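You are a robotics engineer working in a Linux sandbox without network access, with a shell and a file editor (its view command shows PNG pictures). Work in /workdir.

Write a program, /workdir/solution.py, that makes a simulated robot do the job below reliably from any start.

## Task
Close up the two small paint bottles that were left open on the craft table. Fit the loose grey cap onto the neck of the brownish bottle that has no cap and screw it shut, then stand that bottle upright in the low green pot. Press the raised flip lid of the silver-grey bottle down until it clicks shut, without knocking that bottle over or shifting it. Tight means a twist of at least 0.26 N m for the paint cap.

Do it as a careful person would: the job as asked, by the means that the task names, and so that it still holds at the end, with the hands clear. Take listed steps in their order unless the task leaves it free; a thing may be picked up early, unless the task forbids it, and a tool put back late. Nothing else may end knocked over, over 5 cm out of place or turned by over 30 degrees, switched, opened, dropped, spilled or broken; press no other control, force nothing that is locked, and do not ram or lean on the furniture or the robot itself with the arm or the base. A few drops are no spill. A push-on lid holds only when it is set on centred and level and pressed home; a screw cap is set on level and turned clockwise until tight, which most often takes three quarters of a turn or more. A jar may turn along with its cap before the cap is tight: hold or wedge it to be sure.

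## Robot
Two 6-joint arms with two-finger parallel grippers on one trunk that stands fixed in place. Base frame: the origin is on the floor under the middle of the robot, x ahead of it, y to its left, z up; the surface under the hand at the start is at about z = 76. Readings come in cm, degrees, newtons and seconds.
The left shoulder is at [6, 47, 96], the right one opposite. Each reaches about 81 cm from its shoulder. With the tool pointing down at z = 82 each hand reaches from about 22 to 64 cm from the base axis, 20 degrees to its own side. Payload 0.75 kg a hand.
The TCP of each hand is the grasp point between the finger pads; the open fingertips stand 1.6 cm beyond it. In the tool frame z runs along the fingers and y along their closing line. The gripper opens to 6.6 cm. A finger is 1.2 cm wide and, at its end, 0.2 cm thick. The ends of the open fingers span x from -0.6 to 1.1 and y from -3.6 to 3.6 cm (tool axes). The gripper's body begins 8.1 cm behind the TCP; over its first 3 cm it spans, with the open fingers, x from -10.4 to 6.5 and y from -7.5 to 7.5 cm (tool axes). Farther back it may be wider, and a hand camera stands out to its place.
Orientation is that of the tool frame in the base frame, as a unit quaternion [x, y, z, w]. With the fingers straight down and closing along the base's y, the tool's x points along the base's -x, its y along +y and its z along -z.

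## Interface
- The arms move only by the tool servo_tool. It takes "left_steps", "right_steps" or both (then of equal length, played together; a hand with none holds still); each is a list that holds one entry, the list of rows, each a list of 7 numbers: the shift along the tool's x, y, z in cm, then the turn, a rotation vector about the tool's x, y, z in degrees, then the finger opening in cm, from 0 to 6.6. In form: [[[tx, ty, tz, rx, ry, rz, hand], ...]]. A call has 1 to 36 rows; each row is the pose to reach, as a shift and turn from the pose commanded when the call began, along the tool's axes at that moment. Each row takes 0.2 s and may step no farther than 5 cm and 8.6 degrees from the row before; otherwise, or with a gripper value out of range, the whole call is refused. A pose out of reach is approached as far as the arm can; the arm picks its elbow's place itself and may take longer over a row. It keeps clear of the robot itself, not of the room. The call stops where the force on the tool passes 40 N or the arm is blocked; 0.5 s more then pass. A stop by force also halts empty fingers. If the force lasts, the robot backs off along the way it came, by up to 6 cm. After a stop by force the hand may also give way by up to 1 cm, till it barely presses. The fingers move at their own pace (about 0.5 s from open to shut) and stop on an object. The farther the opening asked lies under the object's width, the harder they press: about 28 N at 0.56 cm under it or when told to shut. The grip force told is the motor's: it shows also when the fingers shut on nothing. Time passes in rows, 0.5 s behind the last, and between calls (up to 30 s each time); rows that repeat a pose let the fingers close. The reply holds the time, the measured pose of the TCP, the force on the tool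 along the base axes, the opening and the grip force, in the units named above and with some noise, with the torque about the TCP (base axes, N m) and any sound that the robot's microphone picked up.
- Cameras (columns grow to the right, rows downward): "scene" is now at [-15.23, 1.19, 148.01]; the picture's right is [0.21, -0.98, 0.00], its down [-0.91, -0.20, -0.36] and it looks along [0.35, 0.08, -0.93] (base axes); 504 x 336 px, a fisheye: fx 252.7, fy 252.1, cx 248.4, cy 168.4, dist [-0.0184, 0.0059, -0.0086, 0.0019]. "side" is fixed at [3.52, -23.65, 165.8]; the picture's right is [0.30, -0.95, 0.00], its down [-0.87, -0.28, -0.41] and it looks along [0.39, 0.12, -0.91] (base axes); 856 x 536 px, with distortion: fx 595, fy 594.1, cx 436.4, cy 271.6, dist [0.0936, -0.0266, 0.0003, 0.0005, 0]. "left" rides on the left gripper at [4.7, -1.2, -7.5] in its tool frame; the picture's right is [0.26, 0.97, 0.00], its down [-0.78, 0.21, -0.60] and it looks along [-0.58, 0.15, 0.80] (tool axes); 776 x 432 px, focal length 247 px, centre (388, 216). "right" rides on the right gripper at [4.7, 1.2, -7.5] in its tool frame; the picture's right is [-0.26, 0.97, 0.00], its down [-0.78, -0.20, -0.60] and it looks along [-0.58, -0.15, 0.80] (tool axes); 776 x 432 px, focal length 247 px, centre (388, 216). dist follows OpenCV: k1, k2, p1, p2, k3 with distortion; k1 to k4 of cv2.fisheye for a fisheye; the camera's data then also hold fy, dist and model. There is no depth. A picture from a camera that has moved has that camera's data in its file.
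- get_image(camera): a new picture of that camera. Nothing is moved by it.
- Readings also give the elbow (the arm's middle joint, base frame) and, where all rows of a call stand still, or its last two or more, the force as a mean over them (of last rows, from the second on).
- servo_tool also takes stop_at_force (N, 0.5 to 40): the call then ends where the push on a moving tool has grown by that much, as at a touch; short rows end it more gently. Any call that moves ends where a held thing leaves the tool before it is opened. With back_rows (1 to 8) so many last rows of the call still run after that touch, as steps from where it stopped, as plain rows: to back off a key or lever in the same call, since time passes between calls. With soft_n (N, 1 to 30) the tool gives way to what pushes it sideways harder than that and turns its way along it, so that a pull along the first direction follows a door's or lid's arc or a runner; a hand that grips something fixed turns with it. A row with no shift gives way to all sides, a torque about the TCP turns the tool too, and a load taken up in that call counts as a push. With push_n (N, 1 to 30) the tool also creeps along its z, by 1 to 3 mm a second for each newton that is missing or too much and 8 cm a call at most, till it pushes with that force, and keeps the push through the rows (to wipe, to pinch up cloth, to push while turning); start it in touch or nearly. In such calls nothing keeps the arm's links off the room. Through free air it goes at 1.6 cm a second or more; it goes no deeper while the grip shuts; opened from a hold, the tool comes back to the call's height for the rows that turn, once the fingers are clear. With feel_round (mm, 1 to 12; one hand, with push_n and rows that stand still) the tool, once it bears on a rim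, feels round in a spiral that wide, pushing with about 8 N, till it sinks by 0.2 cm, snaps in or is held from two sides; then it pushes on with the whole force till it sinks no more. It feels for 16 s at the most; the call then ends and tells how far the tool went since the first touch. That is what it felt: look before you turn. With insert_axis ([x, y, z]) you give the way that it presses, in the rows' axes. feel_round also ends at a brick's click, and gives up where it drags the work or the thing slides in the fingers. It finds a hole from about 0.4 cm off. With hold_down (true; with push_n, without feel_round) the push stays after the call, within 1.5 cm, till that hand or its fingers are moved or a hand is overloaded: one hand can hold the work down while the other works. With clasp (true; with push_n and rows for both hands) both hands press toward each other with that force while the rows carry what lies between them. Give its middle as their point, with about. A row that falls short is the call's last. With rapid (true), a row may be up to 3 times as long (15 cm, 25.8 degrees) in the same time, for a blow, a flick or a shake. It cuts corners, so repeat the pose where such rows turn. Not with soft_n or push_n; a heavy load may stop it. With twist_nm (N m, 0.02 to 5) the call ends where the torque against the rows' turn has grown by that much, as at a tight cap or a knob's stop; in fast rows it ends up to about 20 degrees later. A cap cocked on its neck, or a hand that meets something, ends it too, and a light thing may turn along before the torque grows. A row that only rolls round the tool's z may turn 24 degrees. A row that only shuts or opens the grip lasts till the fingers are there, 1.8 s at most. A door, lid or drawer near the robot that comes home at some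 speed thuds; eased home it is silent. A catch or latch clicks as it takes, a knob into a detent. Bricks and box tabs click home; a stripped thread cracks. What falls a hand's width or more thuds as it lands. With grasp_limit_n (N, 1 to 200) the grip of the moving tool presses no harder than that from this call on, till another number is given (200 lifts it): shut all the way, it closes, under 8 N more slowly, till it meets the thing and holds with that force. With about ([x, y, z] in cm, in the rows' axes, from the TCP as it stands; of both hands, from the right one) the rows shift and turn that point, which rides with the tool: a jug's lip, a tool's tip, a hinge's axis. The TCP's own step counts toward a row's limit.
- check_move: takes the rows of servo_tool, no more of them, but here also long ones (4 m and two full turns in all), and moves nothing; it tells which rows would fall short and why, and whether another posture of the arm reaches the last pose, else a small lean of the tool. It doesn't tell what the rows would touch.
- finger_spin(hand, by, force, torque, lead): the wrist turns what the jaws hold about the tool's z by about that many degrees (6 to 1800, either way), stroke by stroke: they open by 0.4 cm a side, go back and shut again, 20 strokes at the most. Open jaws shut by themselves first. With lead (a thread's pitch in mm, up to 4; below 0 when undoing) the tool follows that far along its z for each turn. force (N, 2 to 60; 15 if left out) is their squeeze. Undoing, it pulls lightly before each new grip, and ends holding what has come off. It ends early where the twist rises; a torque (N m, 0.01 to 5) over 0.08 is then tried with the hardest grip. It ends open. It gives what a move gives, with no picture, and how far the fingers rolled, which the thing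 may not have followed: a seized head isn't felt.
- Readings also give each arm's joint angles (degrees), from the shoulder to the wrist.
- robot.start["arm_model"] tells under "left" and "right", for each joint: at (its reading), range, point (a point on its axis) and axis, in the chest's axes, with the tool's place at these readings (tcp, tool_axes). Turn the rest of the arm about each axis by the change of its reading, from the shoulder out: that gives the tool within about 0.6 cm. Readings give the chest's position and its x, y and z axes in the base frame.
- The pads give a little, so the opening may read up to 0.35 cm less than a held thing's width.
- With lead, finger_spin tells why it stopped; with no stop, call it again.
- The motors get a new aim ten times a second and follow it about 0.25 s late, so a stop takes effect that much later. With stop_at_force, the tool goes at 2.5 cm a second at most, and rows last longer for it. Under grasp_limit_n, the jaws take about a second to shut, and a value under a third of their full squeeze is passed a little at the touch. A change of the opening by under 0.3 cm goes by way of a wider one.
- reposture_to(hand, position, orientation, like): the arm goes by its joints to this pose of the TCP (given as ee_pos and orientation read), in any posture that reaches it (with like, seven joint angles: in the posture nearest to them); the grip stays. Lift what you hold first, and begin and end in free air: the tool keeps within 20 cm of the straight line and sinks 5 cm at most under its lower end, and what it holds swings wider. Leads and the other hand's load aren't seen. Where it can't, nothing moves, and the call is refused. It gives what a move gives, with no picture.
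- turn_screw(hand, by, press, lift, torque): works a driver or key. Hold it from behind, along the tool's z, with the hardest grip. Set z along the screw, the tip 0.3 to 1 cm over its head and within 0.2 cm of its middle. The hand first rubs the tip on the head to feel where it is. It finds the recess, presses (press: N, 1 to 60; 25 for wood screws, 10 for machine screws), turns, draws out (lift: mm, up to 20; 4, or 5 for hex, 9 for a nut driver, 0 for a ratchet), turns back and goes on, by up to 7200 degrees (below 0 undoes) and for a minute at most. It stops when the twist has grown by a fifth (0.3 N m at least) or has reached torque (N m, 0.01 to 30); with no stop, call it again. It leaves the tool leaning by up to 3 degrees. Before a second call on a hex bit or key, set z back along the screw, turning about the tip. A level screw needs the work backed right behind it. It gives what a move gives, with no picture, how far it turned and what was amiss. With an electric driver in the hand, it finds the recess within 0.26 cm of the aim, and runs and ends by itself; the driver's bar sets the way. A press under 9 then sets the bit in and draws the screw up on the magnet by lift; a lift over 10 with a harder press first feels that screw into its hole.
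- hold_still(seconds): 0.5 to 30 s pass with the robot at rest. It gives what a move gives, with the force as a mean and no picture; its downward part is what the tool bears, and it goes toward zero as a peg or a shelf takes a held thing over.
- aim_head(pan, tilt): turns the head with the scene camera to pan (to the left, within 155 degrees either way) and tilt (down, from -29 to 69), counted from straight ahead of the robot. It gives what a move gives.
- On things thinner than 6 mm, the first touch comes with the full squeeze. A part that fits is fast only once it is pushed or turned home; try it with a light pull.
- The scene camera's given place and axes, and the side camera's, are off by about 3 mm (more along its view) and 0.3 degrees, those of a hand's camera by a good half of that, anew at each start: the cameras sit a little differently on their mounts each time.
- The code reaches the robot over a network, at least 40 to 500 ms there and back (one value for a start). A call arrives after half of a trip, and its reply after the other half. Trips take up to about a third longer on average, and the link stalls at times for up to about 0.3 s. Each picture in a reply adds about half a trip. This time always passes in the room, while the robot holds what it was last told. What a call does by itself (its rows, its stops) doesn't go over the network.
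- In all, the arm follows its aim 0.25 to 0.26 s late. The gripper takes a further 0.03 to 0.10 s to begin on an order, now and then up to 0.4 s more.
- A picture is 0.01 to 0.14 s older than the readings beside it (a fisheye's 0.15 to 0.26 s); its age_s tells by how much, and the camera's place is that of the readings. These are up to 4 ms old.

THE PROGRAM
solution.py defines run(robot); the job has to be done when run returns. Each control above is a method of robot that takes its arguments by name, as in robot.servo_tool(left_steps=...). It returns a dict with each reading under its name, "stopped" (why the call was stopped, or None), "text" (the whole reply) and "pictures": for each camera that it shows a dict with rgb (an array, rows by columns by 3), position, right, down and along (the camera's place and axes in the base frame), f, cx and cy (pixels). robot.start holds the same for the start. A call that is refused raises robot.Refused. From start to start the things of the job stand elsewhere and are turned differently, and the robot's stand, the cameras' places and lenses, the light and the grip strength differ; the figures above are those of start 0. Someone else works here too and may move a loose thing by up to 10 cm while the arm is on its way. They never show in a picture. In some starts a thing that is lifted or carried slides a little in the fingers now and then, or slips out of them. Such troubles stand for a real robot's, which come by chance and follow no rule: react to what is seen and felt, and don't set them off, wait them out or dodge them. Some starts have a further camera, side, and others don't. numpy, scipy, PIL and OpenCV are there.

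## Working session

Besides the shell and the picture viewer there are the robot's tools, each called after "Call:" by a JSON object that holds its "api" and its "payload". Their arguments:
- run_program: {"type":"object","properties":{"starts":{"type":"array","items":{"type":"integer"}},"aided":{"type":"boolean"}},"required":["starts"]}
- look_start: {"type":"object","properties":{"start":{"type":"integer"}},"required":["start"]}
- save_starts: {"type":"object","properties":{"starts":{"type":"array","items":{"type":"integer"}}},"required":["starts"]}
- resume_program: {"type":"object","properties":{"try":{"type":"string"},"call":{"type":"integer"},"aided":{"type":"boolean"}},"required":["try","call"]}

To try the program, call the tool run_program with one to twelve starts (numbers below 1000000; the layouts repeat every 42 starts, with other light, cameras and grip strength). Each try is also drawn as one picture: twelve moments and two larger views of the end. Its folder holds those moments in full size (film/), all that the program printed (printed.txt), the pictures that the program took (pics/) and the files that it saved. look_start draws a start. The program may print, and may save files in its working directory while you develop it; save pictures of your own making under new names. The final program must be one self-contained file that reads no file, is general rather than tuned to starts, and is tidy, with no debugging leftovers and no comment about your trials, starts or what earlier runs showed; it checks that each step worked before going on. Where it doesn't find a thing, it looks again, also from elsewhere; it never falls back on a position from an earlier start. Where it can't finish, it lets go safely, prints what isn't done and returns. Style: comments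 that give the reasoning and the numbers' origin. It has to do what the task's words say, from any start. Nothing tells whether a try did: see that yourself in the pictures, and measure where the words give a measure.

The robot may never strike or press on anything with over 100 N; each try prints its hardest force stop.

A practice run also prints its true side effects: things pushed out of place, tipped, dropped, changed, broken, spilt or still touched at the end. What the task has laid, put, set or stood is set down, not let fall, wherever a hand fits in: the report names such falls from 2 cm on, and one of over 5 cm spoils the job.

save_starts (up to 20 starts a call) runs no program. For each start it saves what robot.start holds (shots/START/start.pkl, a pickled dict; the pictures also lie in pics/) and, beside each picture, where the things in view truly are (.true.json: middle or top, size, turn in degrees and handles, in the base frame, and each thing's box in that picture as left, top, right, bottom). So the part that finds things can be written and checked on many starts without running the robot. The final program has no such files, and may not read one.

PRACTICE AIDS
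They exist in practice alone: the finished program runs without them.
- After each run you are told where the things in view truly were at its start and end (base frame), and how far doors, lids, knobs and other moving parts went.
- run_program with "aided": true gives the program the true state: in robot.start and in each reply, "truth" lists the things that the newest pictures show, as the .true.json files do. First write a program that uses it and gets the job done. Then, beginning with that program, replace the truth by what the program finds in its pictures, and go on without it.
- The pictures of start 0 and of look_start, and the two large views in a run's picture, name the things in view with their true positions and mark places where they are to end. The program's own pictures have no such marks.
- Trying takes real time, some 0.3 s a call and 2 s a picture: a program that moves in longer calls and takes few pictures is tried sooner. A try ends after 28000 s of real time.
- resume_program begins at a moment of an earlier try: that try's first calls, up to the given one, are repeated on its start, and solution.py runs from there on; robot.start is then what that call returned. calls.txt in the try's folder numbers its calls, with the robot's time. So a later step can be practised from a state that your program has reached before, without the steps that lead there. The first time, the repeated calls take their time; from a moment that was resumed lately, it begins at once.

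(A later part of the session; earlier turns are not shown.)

```bash
cd /workdir && sed -n 420,860p solution.py
```

```text
    if len(numbers) < 100:
        return [0] * len(arms)
    # Expected sizes, from the robot's description: joints 2.5 degrees, mount 2 mm and 0.2
    # degrees; and for each picture a little flex of the joints.
    size = np.r_[np.tile([2.5] * 6 + [0.2] * 6, len(arms)),
                 np.tile([0.07] * 3 + [0.15] * 3, len(views))]
    slots = [np.r_[12 * arms.index(view.arm) + np.arange(12), 12 * len(arms) + 6 * k + np.arange(6)]
             for k, view in enumerate(views)]
    columns = np.repeat((6 * numbers[..., None] + np.arange(6)).reshape(-1, 12), 3, axis=0)
    errors = np.zeros(len(size))
    # Gauss-Newton steps that are ever stricter with rays that miss each other.
    for tolerance in np.maximum(1.5, 40 * 0.55 ** np.arange(10)):
        places, axes = np.zeros((len(views), 3)), np.zeros((len(views), 3, 3))
        chain = np.zeros((6 * len(views), len(size)))   # how each error moves each camera
        for k, (view, slot) in enumerate(zip(views, slots)):
            own = np.r_[errors[slot[:6]] + errors[slot[12:]], errors[slot[6:12]]]
            places[k], axes[k] = view.true_pose(own[:6], own[6:])
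            for n, nudged in enumerate(own + 1e-3 * np.eye(12)):
                place, turned = view.true_pose(nudged[:6], nudged[6:])
                change = np.r_[place - places[k], rotvec(turned @ axes[k].T)] / 1e-3
                chain[6 * k:6 * k + 6, slot[n::12]] = change[:, None]
        origins, lines = places[numbers], np.einsum("nkij,nkj->nki", axes[numbers], rays)
        miss = ray_misses(origins, lines)
        slopes = np.stack([
            ray_misses(origins + nudge[:, :3], lines + np.cross(np.radians(nudge[:, 3:]), lines))
            - miss for nudge in 1e-4 * np.eye(12).reshape(12, 2, 6)], axis=-1) / 1e-4
        # 0.3: the same mark comes up in many pairs. The rest fades false matches out.
        weight = 0.3 / np.sqrt(1 + (miss ** 2).sum(1, keepdims=True) / tolerance ** 2)
        system = sparse.csr_matrix(((slopes * weight[..., None]).ravel(), columns.ravel(),
                                    12 * np.arange(miss.size + 1)), (miss.size, len(chain)))
        errors -= np.linalg.solve(
            chain.T @ (system.T @ system).toarray() @ chain + np.diag(size ** -2.0),
            chain.T @ (system.T @ (miss * weight).ravel()) + errors / size ** 2)
    for k, arm in enumerate(arms):
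        arm.offset, arm.mount = errors[12 * k:12 * k + 12].reshape(2, 6)
    for view, slot in zip(views, slots):
        view.correct(errors[slot[12:]])
    met = numbers[np.linalg.norm(miss, axis=1) < 2].ravel()
    return [sum(views[k].arm is arm for k in met) for arm in arms]


# ---------------------------------------------------------------- shapes

Fit = namedtuple("Fit", "foot axis score")
IN_REACH = (24, 64), (-60, 22)      # x and y of the part of the table that the hands reach
# A thing's own outline agrees by 0.5 to 0.7, less where part of it is hidden. Clutter comes to
# 0.3 somewhere on the table, but hardly just where the thing is expected.
SURE, FOUND, STILL_THERE = 0.5, 0.4, 0.3


def upright(axis):
    return axis[2] > 0.7


class Shape:
    """A solid of revolution, given by the edges that it shows in a picture.

    sides: (radius, from height, to height) of cylinders, which show two straight outlines.
    rings: (radius, height, part) of circles. Seen from above, a "top" shows whole, a "far"
    ring shows its far half and a "near" ring its near half; seen from below, all show the
    near half.
    coloured: a test of colour, to tell it from other things of the same outline.
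    """

    def __init__(self, name, radius, height, sides, rings, coloured=lambda views, fit: True):
        self.name, self.radius, self.height, self.coloured = name, radius, height, coloured
        arcs = {"top": range(-174, 180, 12), "near": range(-72, 73, 16), "far": range(108, 253, 16)}
        # Points on the edges: radius, height, angle from the side facing the camera, on a ring?
        points = [(radius, height, angle, False) for radius, low, high in sides
                  for angle in (-90, 90) for height in np.arange(low + 0.3, high, 0.6)]
        points += [(radius, height, angle, True) for radius, height, part in rings
                   for angle in arcs[part]]
        radii, self.heights, angles, ring = np.float32(points).T
        cos, sin = np.cos(np.radians(angles)), np.sin(np.radians(angles))
        self.in_front = (np.abs(angles) < 75) | (ring == 0)
        # Both in the terms of `frame` in agreement. From close by, a cylinder looks as
        # wide as if it stood nearer by its radius squared over twice the distance.
        self.points = np.array([radii * cos, radii * sin, self.heights,
                                radii ** 2 / 2 * (1 - ring), np.ones_like(ring)])
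        self.directions = np.array([-sin * ring, cos * ring, 1 - ring])

    def agreement(self, views, places, axes, blur):
        """For each pose, the share of the outline in sight that lies on edges of its direction."""
        met, seen = np.zeros((2, len(places)))
        for view in views:
            foot = (places - view.place) @ view.axes
            axis = np.broadcast_to(axes @ view.axes, foot.shape)
            level = -(foot * axis).sum(1, keepdims=True)
            toward = -foot - level * axis
            distance = np.maximum(np.linalg.norm(toward, axis=1, keepdims=True), self.radius)
            toward = unit(toward)
            frame = np.float32([toward, np.cross(axis, toward), axis, toward / distance, foot]).T
            x, y, z = frame.copy() @ self.points
            dx, dy, dz = frame[..., :3].copy() @ self.directions
            u, v = x / np.maximum(z, 0.1), y / np.maximum(z, 0.1)
            du, dv = dx - u * dz, dy - v * dz
            cos, sin, free = view.edges_at(view.pixels(u, v), blur)
            shown = self.in_front | (level > self.heights)
            along = (cos * (dv * dv - du * du) - 2 * sin * du * dv) / (du * du + dv * dv + 1e-9)
            met += (along * shown).mean(axis=1)
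            seen += (free * shown).mean(axis=1)
        # A pose that is hardly in sight must not win on the strength of a few points.
        return met / np.maximum(seen, 0.5 * np.sqrt(len(views)))

    def fit(self, views, foot, spread, axis=UP, tilt=0.0):
        """The pose near the given one that agrees best.

        spread (cm along x, y, z) and tilt (degrees about the middle) tell how far off the given
        pose may be. Random poses are tried, then more round the best, on ever sharper edges.
        """
        size = np.r_[np.broadcast_to(spread, 3), [np.radians(tilt)] * 3]
        chance = np.random.default_rng(0)
        mean, root = np.zeros(6), np.eye(6)
        for blur, count in [(3, 4000)] + [(2, 600)] * 3 + [(1, 400)] * 6:
            tries = mean + chance.normal(size=(count, 6)) @ root
            axes = unit(axis + (tries * size)[:, 3:])
            feet = foot + (tries * size)[:, :3] + (axis - axes) * self.height / 2
            scores = self.agreement(views, feet, axes, blur)
            # Of poses that agree equally, those nearer to the given one come first.
            best = np.argsort(0.005 * (tries ** 2) @ (size > 0) - scores)[:40]
            mean = tries[best[0]]
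            root = np.linalg.qr((tries[best] - mean) / np.sqrt(40), mode="r")
        return Fit(feet[best[0]], axes[best[0]], scores[best[0]])

    def resting(self, spot, axis):
        """Where its foot is if it rests on that spot of the table, on an end or on its side."""
        middle = self.height / 2 if abs(axis[2]) > 0.7 else self.radius
        return spot + middle * UP - axis * self.height / 2

    def search(self, views, directions):
        """The best pose on the table with its axis near one of these directions, or None."""
        grid = table_grid(*IN_REACH, 0.4)
        parts = np.array_split(grid.reshape(-1, 3), grid.size // 2000 + 1)
        scores = np.array([
            np.hstack([self.agreement(views, self.resting(part, axis), axis, 2) for part in parts])
            for axis in directions]).reshape(-1, *grid.shape[:2])
        best, axes = scores.max(axis=0), np.array(directions)[scores.argmax(axis=0)]
        peaks = best == ndimage.maximum_filter(best, 9)
        first = np.argsort(-best[peaks])[:5]
        fits = [self.fit(views, self.resting(spot, axis), 0.3, axis, 0 if upright(axis) else 4)
                for spot, axis in zip(grid[peaks][first], axes[peaks][first])]
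        return best_of(fit for fit in fits if fit.score > FOUND and self.coloured(views, fit))


def best_of(fits):
    return max(filter(None, fits), key=lambda fit: fit.score, default=None)


def colour(views, fit, radius, heights):
    """Median log colour of a cylinder round the fit's axis, on the side facing each camera."""
    samples = [np.zeros((1, 3))]
    for view in views:
        toward = unit(np.cross(np.cross(fit.axis, view.place - fit.foot), fit.axis))
        ring = turn(np.outer(range(-50, 51, 20), fit.axis)) @ toward * radius
        pixels = view.project(fit.foot + ring + np.outer(heights, fit.axis)[:, None])
        samples.append(sample(view.rgb, pixels)[sample(view.free, pixels) > 0])
    return np.log(np.median(np.vstack(samples), axis=0) + 5)


def dark_label(views, fit):
    """The brown bottle's label is far darker than its shoulder; the silver one's is not.

    On a lying bottle the light falls on the label, so there the outline alone has to do.
    """
    contrast = colour(views, fit, 1.7, [4, 5, 6, 6.7]) - colour(views, fit, 1.6, [7.5])
    return contrast[2] < -0.5 or not upright(fit.axis)


def green_wall(views, fit):
    """The pot is greener than the table round it, whatever the camera's colour cast."""
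    red, green, _ = colour(views, fit, 3.9, [4.5, 5.5]) - colour(views, fit, 6.0, [0.0])
    return green > red


# Sizes as measured on the things. Both bottles are of one make, and the loose cap is like the
# silver bottle's: a screw collar with a flip lid.
BODY, FOOT, LABEL = (1.7, 0.2, 7.4), (1.65, 0.1, "near"), (1.7, 7.2, "near")
NECK, MOUTH = (1.05, 8.0, 9.4), (1.0, 9.4, "top")
ON_NECK, HINGE = 8.05, 9.7      # heights of a tight cap's lower edge and of its lid's hinge
COLLAR_RINGS = [FOOT, (1.4, ON_NECK, "near"), (1.4, HINGE, "near")]
BROWN = Shape("brown bottle", 1.7, 9.4, [BODY, NECK], [FOOT, LABEL, MOUTH], dark_label)
CAPPED = Shape("capped bottle", 1.7, 10.4, [BODY, (1.4, 8.1, 10.2)],
               [FOOT, LABEL, (1.4, ON_NECK, "near"), (1.36, 10.28, "top")], dark_label)
SILVER = Shape("silver bottle", 2.0, 13.0, [BODY, (1.4, 8.1, HINGE)], COLLAR_RINGS,
               lambda views, fit: not dark_label(views, fit))
CAP = Shape("cap", 1.5, 2.3, [(1.4, 0.0, 2.2)], [(1.4, 0.0, "near"), (1.36, 2.23, "top")])
LID = Shape("flip lid", 1.4, 0.6, [], [(1.36, 0.27, "top"), (1.36, -0.27, "near")])
POT = Shape("green pot", 4.3, 6.4, [], [(3.4, 6.55, "top")], green_wall)
# The edges of the same things that count from close by, or while a hand hides the body.
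POT_FROM_ABOVE = Shape("green pot", 4.3, 6.4, [],
                       [(3.25, 6.45, "near"), (3.6, 6.4, "near"), (4.15, 3.0, "near")])
OPENING = Shape("bottle's neck", 1.7, 9.4, [NECK], [LABEL, MOUTH])
COLLAR = Shape("silver bottle", 1.7, HINGE, [(1.4, 8.1, HINGE)], COLLAR_RINGS)


def lid_pose(sightings, azimuths=range(0, 360, 6)):
    """Azimuth of the flip lid's hinge and the lid's angle, from (view, bottle's foot) pairs."""
    azimuths, angles = (a.ravel() for a in np.meshgrid(azimuths, range(0, 151, 6)))
    out = turn(np.outer(azimuths, UP))[..., 0]
    cos, sin = np.cos(np.radians(angles))[:, None], np.sin(np.radians(angles))[:, None]
    normals = sin * out + cos * UP
    # The hinge lies 1.47 cm off the bottle's axis, and the lid is 0.56 cm thick.
    middles = HINGE * UP + 1.47 * (out - cos * out + sin * UP) + 0.28 * normals
    scores = 0
    for view, foot in sightings:
        facing = np.sign(((view.place - foot - middles) * normals).sum(-1, keepdims=True))
        scores += LID.agreement([view], foot + middles, facing * normals, 2)
    return azimuths[scores.argmax()], angles[scores.argmax()]


def cap_pose(views, fit):
    """Foot and axis of a cap. Its outline is alike both ways round, but its open end is dark."""
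    side = colour(views, fit, 1.4, [0.6, 1.1, 1.6]).mean()
    top = fit.foot + CAP.height * fit.axis
    votes = 0
    for view in views:
        for sign, end in ((1, top), (-1, fit.foot)):
            pixels = view.project(end + 0.4 * np.cross(fit.axis, [np.eye(3), -np.eye(3)]))
            if sign * unit(view.place - end) @ fit.axis > 0.3 and sample(view.free, pixels).all():
                dark = np.log(np.median(sample(view.rgb, pixels)) + 5) < side - 0.4
                votes += -sign if dark else sign
    return (fit.foot, fit.axis) if votes >= 0 else (top, -fit.axis)


# ---------------------------------------------------------------- looking and handling

# Poses of the TCP: x, y, height over the table, azimuth, pitch. Those of the survey cover the
# table in reach and turn every joint by a different amount, so that its error stands out. The
# elbow stays bent by 65 degrees: in a stretched arm, friction alone can read as 40 N.
SURVEY = {
    "right": [(32, -42, 20, 40, 50), (36, -38, 20, 40, 50), (40, -48, 20, 30, 110),
              (38, -34, 24, 70, 110), (40, -34, 24, 20, 110), (48, -42, 28, -50, 110),
              (50, -22, 20, -90, 110), (34, -30, 20, -30, 60), (28, -20, 20, -10, 50),
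              (30, -2, 20, -20, 50), (30, 2, 20, 50, 60), (34, -8, 24, 20, 90),
              (34, -28, 24, 20, 90)],
    "left": [(30, 20, 20, -90, 60), (48, 20, 20, -90, 50), (34, 10, 20, -110, 100),
             (32, -2, 20, -30, 60), (30, -4, 20, 0, 40), (34, 8, 20, -20, 90),
             (38, 6, 24, 70, 110)]}
PARK = {"right": (32, -38, 22, 10, 85), "left": (30, 26, 24, -40, 70)}
CLEAR = 17.0        # with the TCP this high, the fingertips pass 2 cm over the raised lid
# The left hand holds a bottle high on its body, nearly level, to leave room above it.
HOLD_HEIGHT, HOLD_PITCH = 5.6, 12.5
# Height of the TCP over a thing's foot. The open bottle is gripped so low that it stays between
# the fingers if it slides to the table; on a cap the fingertips stay just over its lower edge.
GRASP_HEIGHT = {BROWN: 5.7, CAP: 2.0, CAPPED: 10.1}
BODY_GAP, CAP_GAP = 3.2, 2.65   # what the fingers read on a bottle's body and on a cap
WORK_SPOT = (35, -9)    # here the right hand reaches from straight above, the left from the side
SPARE_SPOT = (38, -22)  # well within the right hand's reach, and off the left hand's way

# A gripper as balls (x, y, z, radius in tool axes): fingers and their rail, camera, motor, wrist.
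HAND = np.array(
    [(0, side * y, z, radius) for side in (-1, 1) for y, z, radius in
     [(3.6, 1, 0.7), (4.1, -1, 1.2), (4.8, -3.2, 1.9), (5.2, -5.8, 2.3),
      (5.6, -10, 2.2), (2, -10, 2.2)]]
    + [(4.5, 0, -9, 2.3), (-8.5, 0, -12, 2.9), (-4.5, 0, -12, 2.5)]
    + [(0, 0, z, 4) for z in (-14, -20, -26)])


def hand_balls(places, axes):
    """The balls of a hand at all these places of its TCP."""
    return np.vstack([np.c_[place + HAND[:, :3] @ axes.T, HAND[:, 3]] for place in places])


def gap_between(balls, others):
    distances = np.linalg.norm(balls[:, None, :3] - others[:, :3], axis=-1)
    return (distances - balls[:, None, 3] - others[:, 3]).min()


def hover(place, axes):
    """From where a steep hand comes down to a place: along its fingers, for up to 8 cm."""
    rise = max(TABLE + CLEAR - place[2], 0)
    return place + rise * UP + max(rise / axes[2, 2], -8) * axes[:, 2] * [1, 1, 0]


def way_down(place, axes):
    return np.linspace(hover(place, axes), place, 4)


class Places(dict):
    """Where the foot of each thing was seen last."""

    def __missing__(self, thing):
        raise Trouble(f"the {thing.name} is not to be found")


class Worker:
    """Both arms and what they know of the table. The right hand carries, the left one holds."""

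    def __init__(self, robot):
        self.link = Link(robot)
        self.left, self.right = Arm(self.link, "left"), Arm(self.link, "right")
        self.calibrated = False
        self.surveys = 0
        self.at = Places()
        self.fallen = {}        # the axis of each thing that does not stand upright
        self.load = None        # the thing in the right hand,
        self.seat = None        # its foot and axis in the tool's frame,
        self.grasp_axes = None  # and the tool's axes when it was picked up

    # ------------------------------------------------------------ looking

    def look(self, arm):
        return View(self.link.call("get_image", camera=arm.side)["pictures"][arm.side], arm)

    def survey(self):
        """Pictures of the table by both hands, from other places than the time before."""
        shift = (0, 2, -2)[self.surveys % 3]
        self.surveys += 1
        views = []
        self.park(self.left)
        for arm in (self.right, self.left):
            for x, y, height, azimuth, pitch in SURVEY[arm.side]:
                arm.move(above((x - abs(shift), y), height + abs(shift)),
                         tool_axes(azimuth + 5 * shift, pitch))
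                views.append(self.look(arm))
            self.park(arm)
        if not self.calibrated and min(calibrate([self.left, self.right], views)) < 200:
            raise Trouble("too few marks on the table show to calibrate the arms")
        self.calibrated = True
        return views

    @staticmethod
    def refit(view, shape, foot, spread=0.4, axis=UP, tilt=0.0):
        """The pose of a thing that is expected there; it must show, or it has been moved."""
        fit = shape.fit([view], foot, spread, axis, tilt)
        if fit.score < STILL_THERE:
            raise Trouble(f"the {shape.name} does not show where it should be")
        return fit

    def note(self, thing, foot, axis):
        self.at[thing], self.fallen[thing] = foot, axis
        if upright(axis):
            del self.fallen[thing]

    def sight(self, arm, thing, shape=None):
        """Measure a thing's place anew; each arm does so itself, as they differ by 2 to 7 mm."""
        view = self.look(arm)
        fit = self.refit(view, shape or thing, self.at[thing], [0.4, 0.4, 0.2],
                         self.fallen.get(thing, UP), 3.0 * (thing in self.fallen))
        if apart(fit.foot, self.at[thing]) > 1.3:     # twice what the arms may differ by
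            raise Trouble(f"the {thing.name} is no longer where it was")
        self.note(thing, fit.foot, fit.axis)
        return view, fit.foot

    # ------------------------------------------------------------ room to move

    def room(self, balls, but):
        """How far these balls stay from all things but one, each taken as a cylinder."""
        gaps = [np.hypot(np.maximum(apart(balls, foot) - thing.radius, 0),
                         np.maximum(balls[:, 2] - foot[2] - thing.height, 0)) - balls[:, 3]
                for thing, foot in self.at.items() if thing is not but]
        return np.min(gaps, initial=np.inf)

    def room_at(self, thing, places, axes):
        """The right hand's room as it comes down to these places; -inf if out of its reach."""
        way = np.vstack([way_down(place, axes) for place in places])
        # 1.5 cm of reach stay in hand, and the wrist stays off its stops and its straight pose.
        for place in way + 1.5 * heading(self.right.bearing(places[0])):
            q = self.right.posture(place, axes)
            if q is None or abs(q[3]) > 70 or q[4] < 15 or abs(q[5]) > 140:
                return -np.inf
        balls, (left, left_axes) = hand_balls(way, axes), self.left.pose()
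        return min(self.room(balls, thing), gap_between(balls, hand_balls([left], left_axes)) + 1.5)

    def roomy_axes(self, thing, places, choices):
        """The first choice of axes that leaves 1.5 cm of room, else the one that leaves most."""
        rooms = []
        for axes in choices:
            rooms.append(self.room_at(thing, places, axes))
            if rooms[-1] >= 1.5:
                break
        if max(rooms) < 0:
            raise Trouble(f"the right hand cannot get at the {thing.name}")
        return choices[np.argmax(rooms)]

    def fan(self, place, pitches):
        """Choices of axes for the right hand at a place, those in line with the arm first."""
        return [tool_axes(self.right.bearing(place) + aside, pitch)
                for pitch in pitches for aside in (0, -20, 20, -40, 40, -65, 65, -90)]

    def hurdle(self, thing, start, goal):
        """Height of the tallest thing in the way of one that is carried from start to goal."""
        way = np.linspace(start, goal, 25)
        return max((other.height for other, foot in self.at.items() if other is not thing
                    and apart(way, foot).min() < thing.radius + other.radius + 0.8), default=0)

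    def free_spot(self, thing, wish, hand):
        """A spot near the wish with room for the thing and for the balls hand(spot).

        Room counts most, up to 4 cm; the open fingers need 4.5 cm round the thing's axis. After
        that come a way that needs no high lift, and nearness to the wish.
        """
        def cost(spot):
            balls = np.vstack([hand(spot)] + [np.r_[spot + height * UP, 4.5] for height in (2, 12)])
            return (0.06 * apart(spot, wish) + 0.15 * self.hurdle(thing, self.at[thing], spot)
                    - min(self.room(balls, thing), 4))
        return min((above((wish[0] + x, wish[1] + y), 0.2)
                    for x in (-2, 0, 3) for y in range(-8, 11, 2)), key=cost)

    # ------------------------------------------------------------ empty hands

    def withdraw(self, arm):
        """Draw an open hand back along its fingers and up, clear of the things."""
        place, axes = arm.pose()
        if arm.joints()[4] < 0:     # a wrist that is bent upward has to swing through straight
            azimuth = azimuth_of(axes[:, 2])
            arm.move(place - 5 * axes[:, 2], pace=1.5)
            place = place - 9 * heading(azimuth)
            arm.move(above(place, max(place[2] - TABLE, 10.5)))
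            arm.swing(above(place, 19), tool_axes(azimuth, 55))
        elif place[2] < TABLE + CLEAR - 1:
            arm.move(hover(place, axes), pace=1.5)

    def park(self, arm):
        if arm.opening != OPEN:
            arm.open()
        self.withdraw(arm)
        x, y, height, azimuth, pitch = PARK[arm.side]
        arm.move(above((x, y), height), tool_axes(azimuth, pitch))

    @staticmethod
    def close_on(arm, thing, gap):
        arm.shut()
        if abs(arm.gap() - gap) > 0.45:     # more than the 0.35 cm that the pads may give
            raise Trouble(f"the fingers shut to {arm.gap():.1f} cm, not on the {thing.name}")

    def holding_balls(self, foot):
        """The left hand on its way to hold a bottle that stands there."""
        axes = tool_axes(self.left.bearing(foot), HOLD_PITCH)
        return hand_balls(foot + HOLD_HEIGHT * UP - np.outer([0, 3, 6, 9], axes[:, 2]), axes)

    def hold(self, thing):
        """Grip a bottle from the side with the left hand; returns the sightings on the way."""
        if self.room(self.holding_balls(self.at[thing]), thing) < 0:
            raise Trouble(f"the left hand cannot get at the {thing.name}")
        left = self.left
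        azimuth = left.bearing(self.at[thing])
        axes = tool_axes(azimuth, HOLD_PITCH)
        start = self.at[thing] - 9 * heading(azimuth)
        left.move(above(start, 19), tool_axes(azimuth, 55))
        sightings = [self.sight(left, thing)]
```

```bash
cd /workdir && sed -n 860,1300p solution.py
```

```text
        sightings = [self.sight(left, thing)]
        left.swing(above(start, 10.5), axes)
        for back, within in ((4.0, 0.4), (0.2, 0.15)):
            sightings.append(self.sight(left, thing))
            # A single picture may take the shoulder for the label's edge, 3 mm lower.
            floor = np.median([foot[2] for _, foot in sightings]) - TABLE
            grasp = above(self.at[thing], floor + HOLD_HEIGHT)
            left.move(grasp - back * axes[:, 2], axes, 1.2, within)
        self.close_on(left, thing, BODY_GAP)
        return sightings

    # ------------------------------------------------------------ carrying

    def grasp_point(self, thing):
        """Where the TCP goes; on what has fallen, so low that the tips just miss the table."""
        if thing in self.fallen:
            along = CAP.height / 2 if thing is CAP else HOLD_HEIGHT
            return above(self.at[thing] + along * self.fallen[thing], TIP + 0.5)
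        return self.at[thing] + GRASP_HEIGHT[thing] * UP

    def pick(self, thing, axes):
        """Grip a thing with the right hand, looking twice on the way down."""
        right = self.right
        right.move(hover(self.grasp_point(thing), axes), axes)
        for back, within in ((4.0, 0.4), (0.0, 0.15)):
            self.sight(right, thing)
            right.move(self.grasp_point(thing) - back * axes[:, 2], axes, 1.5, within)
        place, tool = right.pose()
        by_cap = thing is CAP or (thing is CAPPED and thing not in self.fallen)
        self.close_on(right, thing, CAP_GAP if by_cap else BODY_GAP)
        self.load, self.grasp_axes = thing, axes
        self.seat = (self.at[thing] - place) @ tool, self.fallen.get(thing, UP) @ tool

    def load_pose(self):
        place, axes = self.right.pose()
        return place + axes @ self.seat[0], axes @ self.seat[1]

    def loaded(self):
        return self.load is not None and self.right.gap() > CAP_GAP / 2

    def check_load(self):
        """Look how the load sits, and return the picture.

        It may have slid down by any length that the fingers cover, and swung between them. Its
        outline half fits at wrong places along its length, so all these are tried.
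        """
        load = self.load
        if not self.loaded():
            raise Trouble(f"the {load.name} has slipped out")
        view, (place, axes), (foot, axis) = self.look(self.right), self.right.pose(), self.seat
        feet = foot - np.outer(np.arange(load.height - GRASP_HEIGHT[load] + TIP), axis)
        for swings in ([0], range(-45, 46, 15)):
            fit = best_of(load.fit([view], place + swung @ slid, [0.3, 0.3, 0.5], swung @ axis, 3.0)
                          for swung in axes @ turn(np.outer(swings, [0, 1, 0])) for slid in feet)
            if fit.score > SURE:
                self.seat = (fit.foot - place) @ axes, fit.axis @ axes
                return view
        raise Trouble(f"the {load.name} does not show between the fingers")

    def bring(self, foot, axes=None, pace=1.5, within=None):
        """Move the load's foot there, and right a load that leans by more than a fit's 5 mm."""
        axes = self.right.pose()[1] if axes is None else axes
        lean = np.cross(axes @ self.seat[1], UP)
        if self.load not in self.fallen and np.linalg.norm(lean) * self.load.height > 0.5:
            axes = turn(np.degrees(lean)) @ axes
        self.right.move(foot - axes @ self.seat[0], axes, pace, within)

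    def carry(self, goal, axes):
        """Take the load over the goal, as low as is safe in case it slips."""
        start = self.load_pose()[0] * [1, 1, 0] + goal * UP
        way = np.linspace(start, goal, 25) - axes @ self.seat[0]
        # 1.5 cm: a slide in the fingers of about 1 cm, and the arm's sag.
        lift = (self.hurdle(self.load, start, goal) + 1.5) * UP
        while self.room(hand_balls(way + lift, axes), self.load) < 0.5:
            lift += UP
        for _ in range(2):
            self.bring(start + lift, within=0.3)
            self.check_load()
            if self.load_pose()[0][2] > (start + lift)[2] - 0.6:
                break
        else:
            raise Trouble(f"the {self.load.name} keeps sliding down in the fingers")
        # The way rises a little, so that a load which slides to the table is not dragged over.
        self.bring(goal + lift + 0.6 * UP, axes)
        self.check_load()

    def put_down(self, foot, axes=None, look=True):
        """Set the load down, 2.5 mm deeper than needed so that it bears, and draw back."""
        if look:
            self.bring(foot + 1.4 * UP, axes)
            self.check_load()
        self.bring(foot + 0.5 * UP, axes, 1.0, 0.2)
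        self.bring(foot - 0.25 * UP, axes, 0.25)
        self.note(self.load, foot, self.load_pose()[1])
        self.load = None
        self.right.open()
        self.withdraw(self.right)

    def shift(self, thing, spot):
        """Move a standing thing to a spot. A leaning hand reaches farther than a plumb one."""
        ends = np.array([self.at[thing], spot]) + GRASP_HEIGHT[thing] * UP
        axes = self.roomy_axes(thing, ends[:1], self.fan(ends[0], (70, 60, 80, 50, 40)))
        self.pick(thing, axes)
        self.carry(spot, axes)
        self.put_down(spot, axes, look=False)
        self.sight(self.right, thing)

    def turn_up(self, thing):
        """Bring a fallen thing one regrasp nearer to standing.

        The hand grips it at a pitch of 110 degrees and levels out as far as its camera clears the
        table; a cap then settles the last 20 degrees by itself. Where that grip is out of reach,
        the thing is only fetched nearer and laid crosswise to the arm.
        """
        right, axis, grasp = self.right, self.fallen[thing], self.grasp_point(thing)
        along = right.bearing(grasp) if upright(-axis) else azimuth_of(axis)
        choices = [tool_axes(along, 110)] + [tool_axes(along + half, pitch)
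                                             for pitch in (90, 70, 50) for half in (0, 180)]
        axes = self.roomy_axes(thing, [grasp], choices)
        wish, flattest = (SPARE_SPOT, 40) if thing is CAP else (WORK_SPOT, 20)

        def turns(spot):
            bearing = right.bearing(spot)
            if axes is choices[0]:
                return [tool_axes(bearing, pitch) for pitch in np.linspace(90, flattest, 4)]
            return [turn(UP * wrap(bearing + 90 - along, 180)) @ axes]

        spot = self.free_spot(thing, wish, lambda spot: np.vstack(
            [hand_balls([spot + 3 * UP], turned) for turned in turns(spot)]))
        self.pick(thing, axes)
        first, *others = way = turns(spot)
        foot = thing.resting(spot, way[-1] @ self.seat[1])
        over = foot - way[-1] @ self.seat[0] + 3 * UP
        right.move(hover(grasp, axes), pace=1.5)
        right.move(above(over, CLEAR), first, 1.5)
        right.move(over, pace=1.5)
        for turned in others:
            right.swing(over, turned)
        self.put_down(foot, way[-1], look=False)

    def put_back(self):
        if self.loaded():
            with suppress(Trouble):
                self.check_load()
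            foot, now = self.at[self.load], self.load_pose()[0]
            lift = self.hurdle(self.load, now, foot) + 2.0
            self.bring(above(now, lift), within=0.5)
            self.bring(above(foot, lift), self.grasp_axes)
            self.put_down(foot, self.grasp_axes, look=False)

    def let_go(self):
        """Put the load back where it came from and park both hands, as far as that goes."""
        for action in (self.put_back, lambda: self.park(self.right), lambda: self.park(self.left)):
            try:
                action()
            except Trouble as trouble:
                print(f"While letting go: {trouble}")
        self.load = None


# ---------------------------------------------------------------- the job

OVER_NECK = BROWN.height + 2.0      # a cap carried this high clears the neck even if it slides
POT_FLOOR = 0.4                     # thickness of the pot's bottom
TIGHT = 0.26                        # N m, from the task
ATTEMPTS = 5                        # for each of the three steps


def is_tight(twists):
    """Whether the twists felt, one for each 3 degrees, show the cap to be tight.

    The wrist's friction wanders by 0.05 N m, so the mean of the last three has to be twice that
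    over the mark. In a weak grip the bottle turns along at about that twist; after 60 degrees
    of this, the highest single one decides.
    """
    felt = max(twists) if len(twists) > 20 else sum(twists[-3:]) / 3
    return felt >= TIGHT + 0.1


class Job(Worker):
    def __init__(self, robot):
        super().__init__(robot)
        self.surveyed = False   # whether self.at can be trusted
        self.bottles = [BROWN]  # what the brown bottle may look like by now
        self.turned = 0.0       # how far the cap has run on its thread
        self.cap_grip = 0.0     # the hand's azimuth as it made the cap tight
        self.clicked = []       # the azimuth of the flip lid's hinge, each time that it clicked

    def attempt(self, step):
        """Do a step; after trouble let go, look at the whole table again and start it anew."""
        for _ in range(ATTEMPTS):
            try:
                if not self.surveyed:
                    self.find_things()
                step()
                return True
            except Trouble as trouble:
                print(f"Trouble: {trouble}")
                self.surveyed = False
                self.let_go()
        return False

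    # ------------------------------------------------------------ finding

    def find_things(self):
        """Survey the table, and once more from elsewhere if a thing does not show."""
        for _ in range(2):
            views = self.survey()
            found = [self.find(views, [POT]), self.find(views, [SILVER]),
                     self.find(views, self.bottles, may_lie=True)]
            if found[-1] is CAPPED or self.bottles == [CAPPED]:
                self.forget(CAP)
            else:
                found.append(self.find(views, [CAP], may_lie=True))
            if all(found):
                break
        self.surveyed = True

    def find(self, views, shapes, may_lie=False):
        """Note and return that one of a thing's shapes which shows best, or None."""
        best, kind = None, None
        for directions in [[UP], [heading(a) for a in range(0, 360, 12)]][:1 + may_lie]:
            for shape in shapes:
                fit = shape.search(views, directions)
                if fit and best_of([best, fit]) is fit:
                    best, kind = fit, shape
            if best and best.score > SURE:
                break
        self.forget(*shapes)
        if best:
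            self.note(kind, *(cap_pose(views, best) if kind is CAP else best[:2]))
        return kind

    def forget(self, *things):
        for thing in things:
            self.at.pop(thing, None)
            self.fallen.pop(thing, None)

    def stand_up_fallen(self):
        """A cap on its head takes the most regrasps: one to fetch it and two to tip it."""
        for _ in range(4):
            if self.fallen:
                self.turn_up(next(iter(self.fallen)))
                self.find_things()
        if self.fallen:
            raise Trouble("what has fallen does not get upright")

    # ------------------------------------------------------------ the screw cap

    def cap_bottle(self):
        """Stand the brown bottle where both hands reach it, hold it and screw the cap on."""
        self.stand_up_fallen()
        bottle = CAPPED if CAPPED in self.at else BROWN
        spot = self.free_spot(bottle, WORK_SPOT, self.holding_balls)
        if apart(self.at[bottle], spot) > 2.0:
            self.shift(bottle, spot)
        if bottle is BROWN:
            self.fetch_cap_near()
        self.park(self.right)
        self.hold(bottle)
        # Within 50 degrees of this azimuth the right hand's camera and motor clear the left hand.
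        facing = self.left.bearing(self.at[bottle])
        if bottle is BROWN:
            top = self.at[CAP] + GRASP_HEIGHT[CAP] * UP
            self.pick(CAP, self.roomy_axes(CAP, [top], self.fan(top, [90])))
            self.set_cap_on(tool_axes(facing + 40))
        else:
            self.pick(CAPPED, tool_axes(facing + 40))
        self.load = None    # from here on the bottle bears the cap
        self.screw_cap(facing + 50, facing - 48)
        self.cap_grip = azimuth_of(-self.right.pose()[1][:, 0])
        cap = self.release_cap(facing + 50)
        self.bottles = [CAPPED]
        self.forget(BROWN, CAP)
        self.at[CAPPED] = cap - ON_NECK * UP
        self.park(self.right)
        self.park(self.left)

    def fetch_cap_near(self):
        """The cap has to be gripped from straight above; move it to where that can be done."""
        top = self.at[CAP] + GRASP_HEIGHT[CAP] * UP
        if not any(self.room_at(CAP, [top], axes) > 0.5 for axes in self.fan(top, [90])):
            self.shift(CAP, self.free_spot(
                CAP, SPARE_SPOT, lambda spot: hand_balls([spot + 2 * UP], self.fan(spot, [70])[0])))

    def set_cap_on(self, axes):
        """Set the cap in the right hand on the neck.

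        It fits with 1 mm of play and then sinks by 1 cm. As the push builds up, the soft arm
        slides 3 mm outward, so it aims that much short; later tries aim 2 mm round that point.
        """
        right = self.right
        self.bring(self.at[CAP] + 1.8 * UP, within=0.4)
        self.bring(self.at[CAP] + OVER_NECK * UP, pace=2.0)
        self.bottles, self.turned = [BROWN, CAPPED], 0.0
        for aside in [0.0, 0.0] + [0.2 * heading(azimuth) for azimuth in (0, 120, 240)]:
            # From 3 cm away one picture shows both the cap and the neck, so errors cancel.
            self.bring(self.at[BROWN] + OVER_NECK * UP - 3.0 * axes[:, 0], axes, 2.0)
            view = self.check_load()
            self.at[BROWN] = self.refit(view, OPENING, self.at[BROWN], [0.5, 0.5, 0.15]).foot
            mouth = self.at[BROWN] + BROWN.height * UP
            aim = mouth + aside - 0.3 * heading(right.bearing(mouth))
            self.bring(aim + 1.6 * UP, axes)
            self.bring(aim + 0.5 * UP, axes, 0.5, 0.2)
            for push in ({"push_n": 4}, {"push_n": 8, "feel_round": 6}):
                right.rows(np.zeros((15, 6)), **push)
                cap = self.load_pose()[0]
                if mouth[2] - cap[2] > 0.45 and apart(cap, mouth) < 1.2 and self.loaded():
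                    right.ease_off()
                    return
            right.ease_off()
            self.bring(above(cap, OVER_NECK), pace=0.5, within=0.5)
            # The search may have tipped the bottle by a few degrees; let go, it stands up again.
            self.left.open(BODY_GAP + 1)
            self.close_on(self.left, BROWN, BODY_GAP)
        raise Trouble("the cap does not sink onto the neck")

    def screw_cap(self, first, last):
        """Turn the gripped cap in strokes between two azimuths until it is tight.

        A light push makes the hand follow the thread, or it would lift the cap's own flip lid.
        Whole strokes stop short of the twist asked for; from there it goes on in steps of 3
        degrees, since the twist then grows by 0.02 N m a degree and the thread could strip.
        """
        right = self.right
        idle = [0.05]   # the wrist's friction, felt again after each stroke that runs freely
        twists = []
        for _ in range(12):
            if right.gap() > CAP_GAP + 0.05:    # a pad lies on that lid's tab, 1 mm proud
                self.regrip_cap(first - 55)
            stroke = right.roll_to(last)
            if twists or right.roll(stroke, 5, twist_nm=0.2, push_n=4):
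                while right.roll_to(last) > 0 and not is_tight(twists) and len(twists) < 60:
                    right.roll(3, 1.5, push_n=4)
                    twists.append(right.twist() - np.mean(idle))
            else:
                idle.append(right.twist())
            self.turned += stroke - right.roll_to(last)
            if is_tight(twists):
                if self.turned > 180:
                    print(f"The cap took {self.turned:.0f} degrees and {max(twists):.2f} N m.")
                    return
                # Stiff well short of three quarters of a turn, it sits cocked: back it off.
                right.roll(right.roll_to(first), 5, push_n=4)
                self.turned, twists = 0.0, []
            self.regrip_cap(first)
        raise Trouble("the cap does not get tight")

    def release_cap(self, azimuth):
        """Let go and roll to the azimuth, well over the left fingers; returns the cap's foot."""
        right, place = self.right, self.right.pose()[0]
        right.open(5.5)
        right.move(place + 1.5 * UP, pace=0.8)
        right.roll(right.roll_to(azimuth), 20)
        return self.refit(self.look(right), CAP, place - GRASP_HEIGHT[CAP] * UP, 0.5).foot

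    def regrip_cap(self, azimuth):
        grasp = self.release_cap(azimuth) + (GRASP_HEIGHT[CAP] + 0.2) * UP
        self.right.move(grasp, tool_axes(azimuth), 0.6, within=0.12)
        self.close_on(self.right, CAP, CAP_GAP)

    # ------------------------------------------------------------ the pot

    def stand_in_pot(self):
        """Carry the bottle by its tight cap, since the fingers do not fit into the pot with it."""
        self.stand_up_fallen()
        ends = np.array([self.at[CAPPED], self.at[POT] + 2 * UP]) + GRASP_HEIGHT[CAPPED] * UP
        # Gripped as it was for the last stroke, neither pad lies on the tab of the cap's lid.
        off_tab = [tool_axes(self.cap_grip), tool_axes(self.cap_grip + 180)]
        axes = self.roomy_axes(CAPPED, ends, off_tab + self.fan(ends[1], (90, 75, 60)))
        if apart(*ends) > 2.0:
            self.pick(CAPPED, axes)
            self.carry(self.at[POT], axes)
            self.sight(self.right, POT, POT_FROM_ABOVE)
            self.bring(self.at[POT] + (POT.height + 1.3) * UP, axes, within=0.25)
            self.put_down(self.at[POT] + POT_FLOOR * UP, axes)
        else:   # it is in the pot already and only wants checking
            self.right.move(hover(ends[0], axes), axes)
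        view, pot = self.sight(self.right, POT, POT_FROM_ABOVE)
        bottle = self.refit(view, CAPPED, self.at[CAPPED], 0.5, UP, 4.0)
        # The bottle has 1.6 cm of play in the pot; against the rim it would lean by 14 degrees.
        if apart(bottle.foot, pot) > 2.0 or bottle.axis[2] < np.cos(np.radians(8)):
            raise Trouble("the bottle does not stand upright in the pot")
        self.park(self.right)

    # ------------------------------------------------------------ the flip lid

    def shut_lid(self):
        if not self.lid_is_shut():
            self.press_lid()
            if not self.lid_is_shut():
                raise Trouble("the flip lid has not clicked shut")
        self.park(self.right)

    def look_at_lid(self, shape):
        """A sighting of the silver bottle by the right hand, from the side and above."""
        top = self.at[SILVER] + ON_NECK * UP
        axes = tool_axes(self.right.bearing(top), 45)
        self.right.move(top - 13 * axes[:, 2], axes)
        return self.sight(self.right, SILVER, shape)

    def lid_is_shut(self):
        """Whether the lid has clicked and lies flat, with no hand on the bottle."""
        return bool(self.clicked) and lid_pose([self.look_at_lid(SILVER)], self.clicked)[1] < 15

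    def press_lid(self):
        """While the left hand holds the bottle, shut fingers sweep the lid over and press it."""
        right = self.right
        azimuth, _ = lid_pose(self.hold(SILVER) + [self.look_at_lid(COLLAR)])
        foot = self.at[SILVER]
        # The fingertips go down behind the hinge, across 1.3 cm over the shut lid's height, and
        # on to its front half, where a push has most leverage on the catch.
        way = [foot + behind * heading(azimuth) + height * UP
               for behind, height in [(3.4, 15.5), (3.4, 11.6), (0.0, 11.6), (-0.7, 11.0)]]
        axes = self.roomy_axes(SILVER, np.array(way[1::2]) + 1.2 * UP, self.fan(foot, (55, 45, 35)))
        tip = axes @ [0.5, 0.0, TIP]
        right.shut()
        clicks = self.link.clicks
        for point, pace in zip(way, (2.0, 1.0, 0.4, 0.3)):
            right.move(point - tip, axes, pace, 0.25)
        # The soft arm presses the harder the deeper it aims: 2 mm more each time, up to the click.
        for depth in np.arange(0.4, 1.7, 0.2):
            if self.link.clicks == clicks:
                right.move(way[-1] - depth * UP - tip, axes, 0.2)
        if self.link.clicks > clicks:
            self.clicked.append(azimuth)
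        right.move(above(way[-1], CLEAR) - tip, axes, 1.0)
        right.open()
        self.park(self.left)


def run(robot):
    job = Job(robot)
    capped = job.attempt(job.cap_bottle)
    done = {"screwing the cap on the brown bottle": capped,
            "standing that bottle in the green pot": capped and job.attempt(job.stand_in_pot),
            "shutting the silver bottle's flip lid": job.attempt(job.shut_lid)}
    for step in done:
        print("Done:" if done[step] else "NOT done:", step)
```

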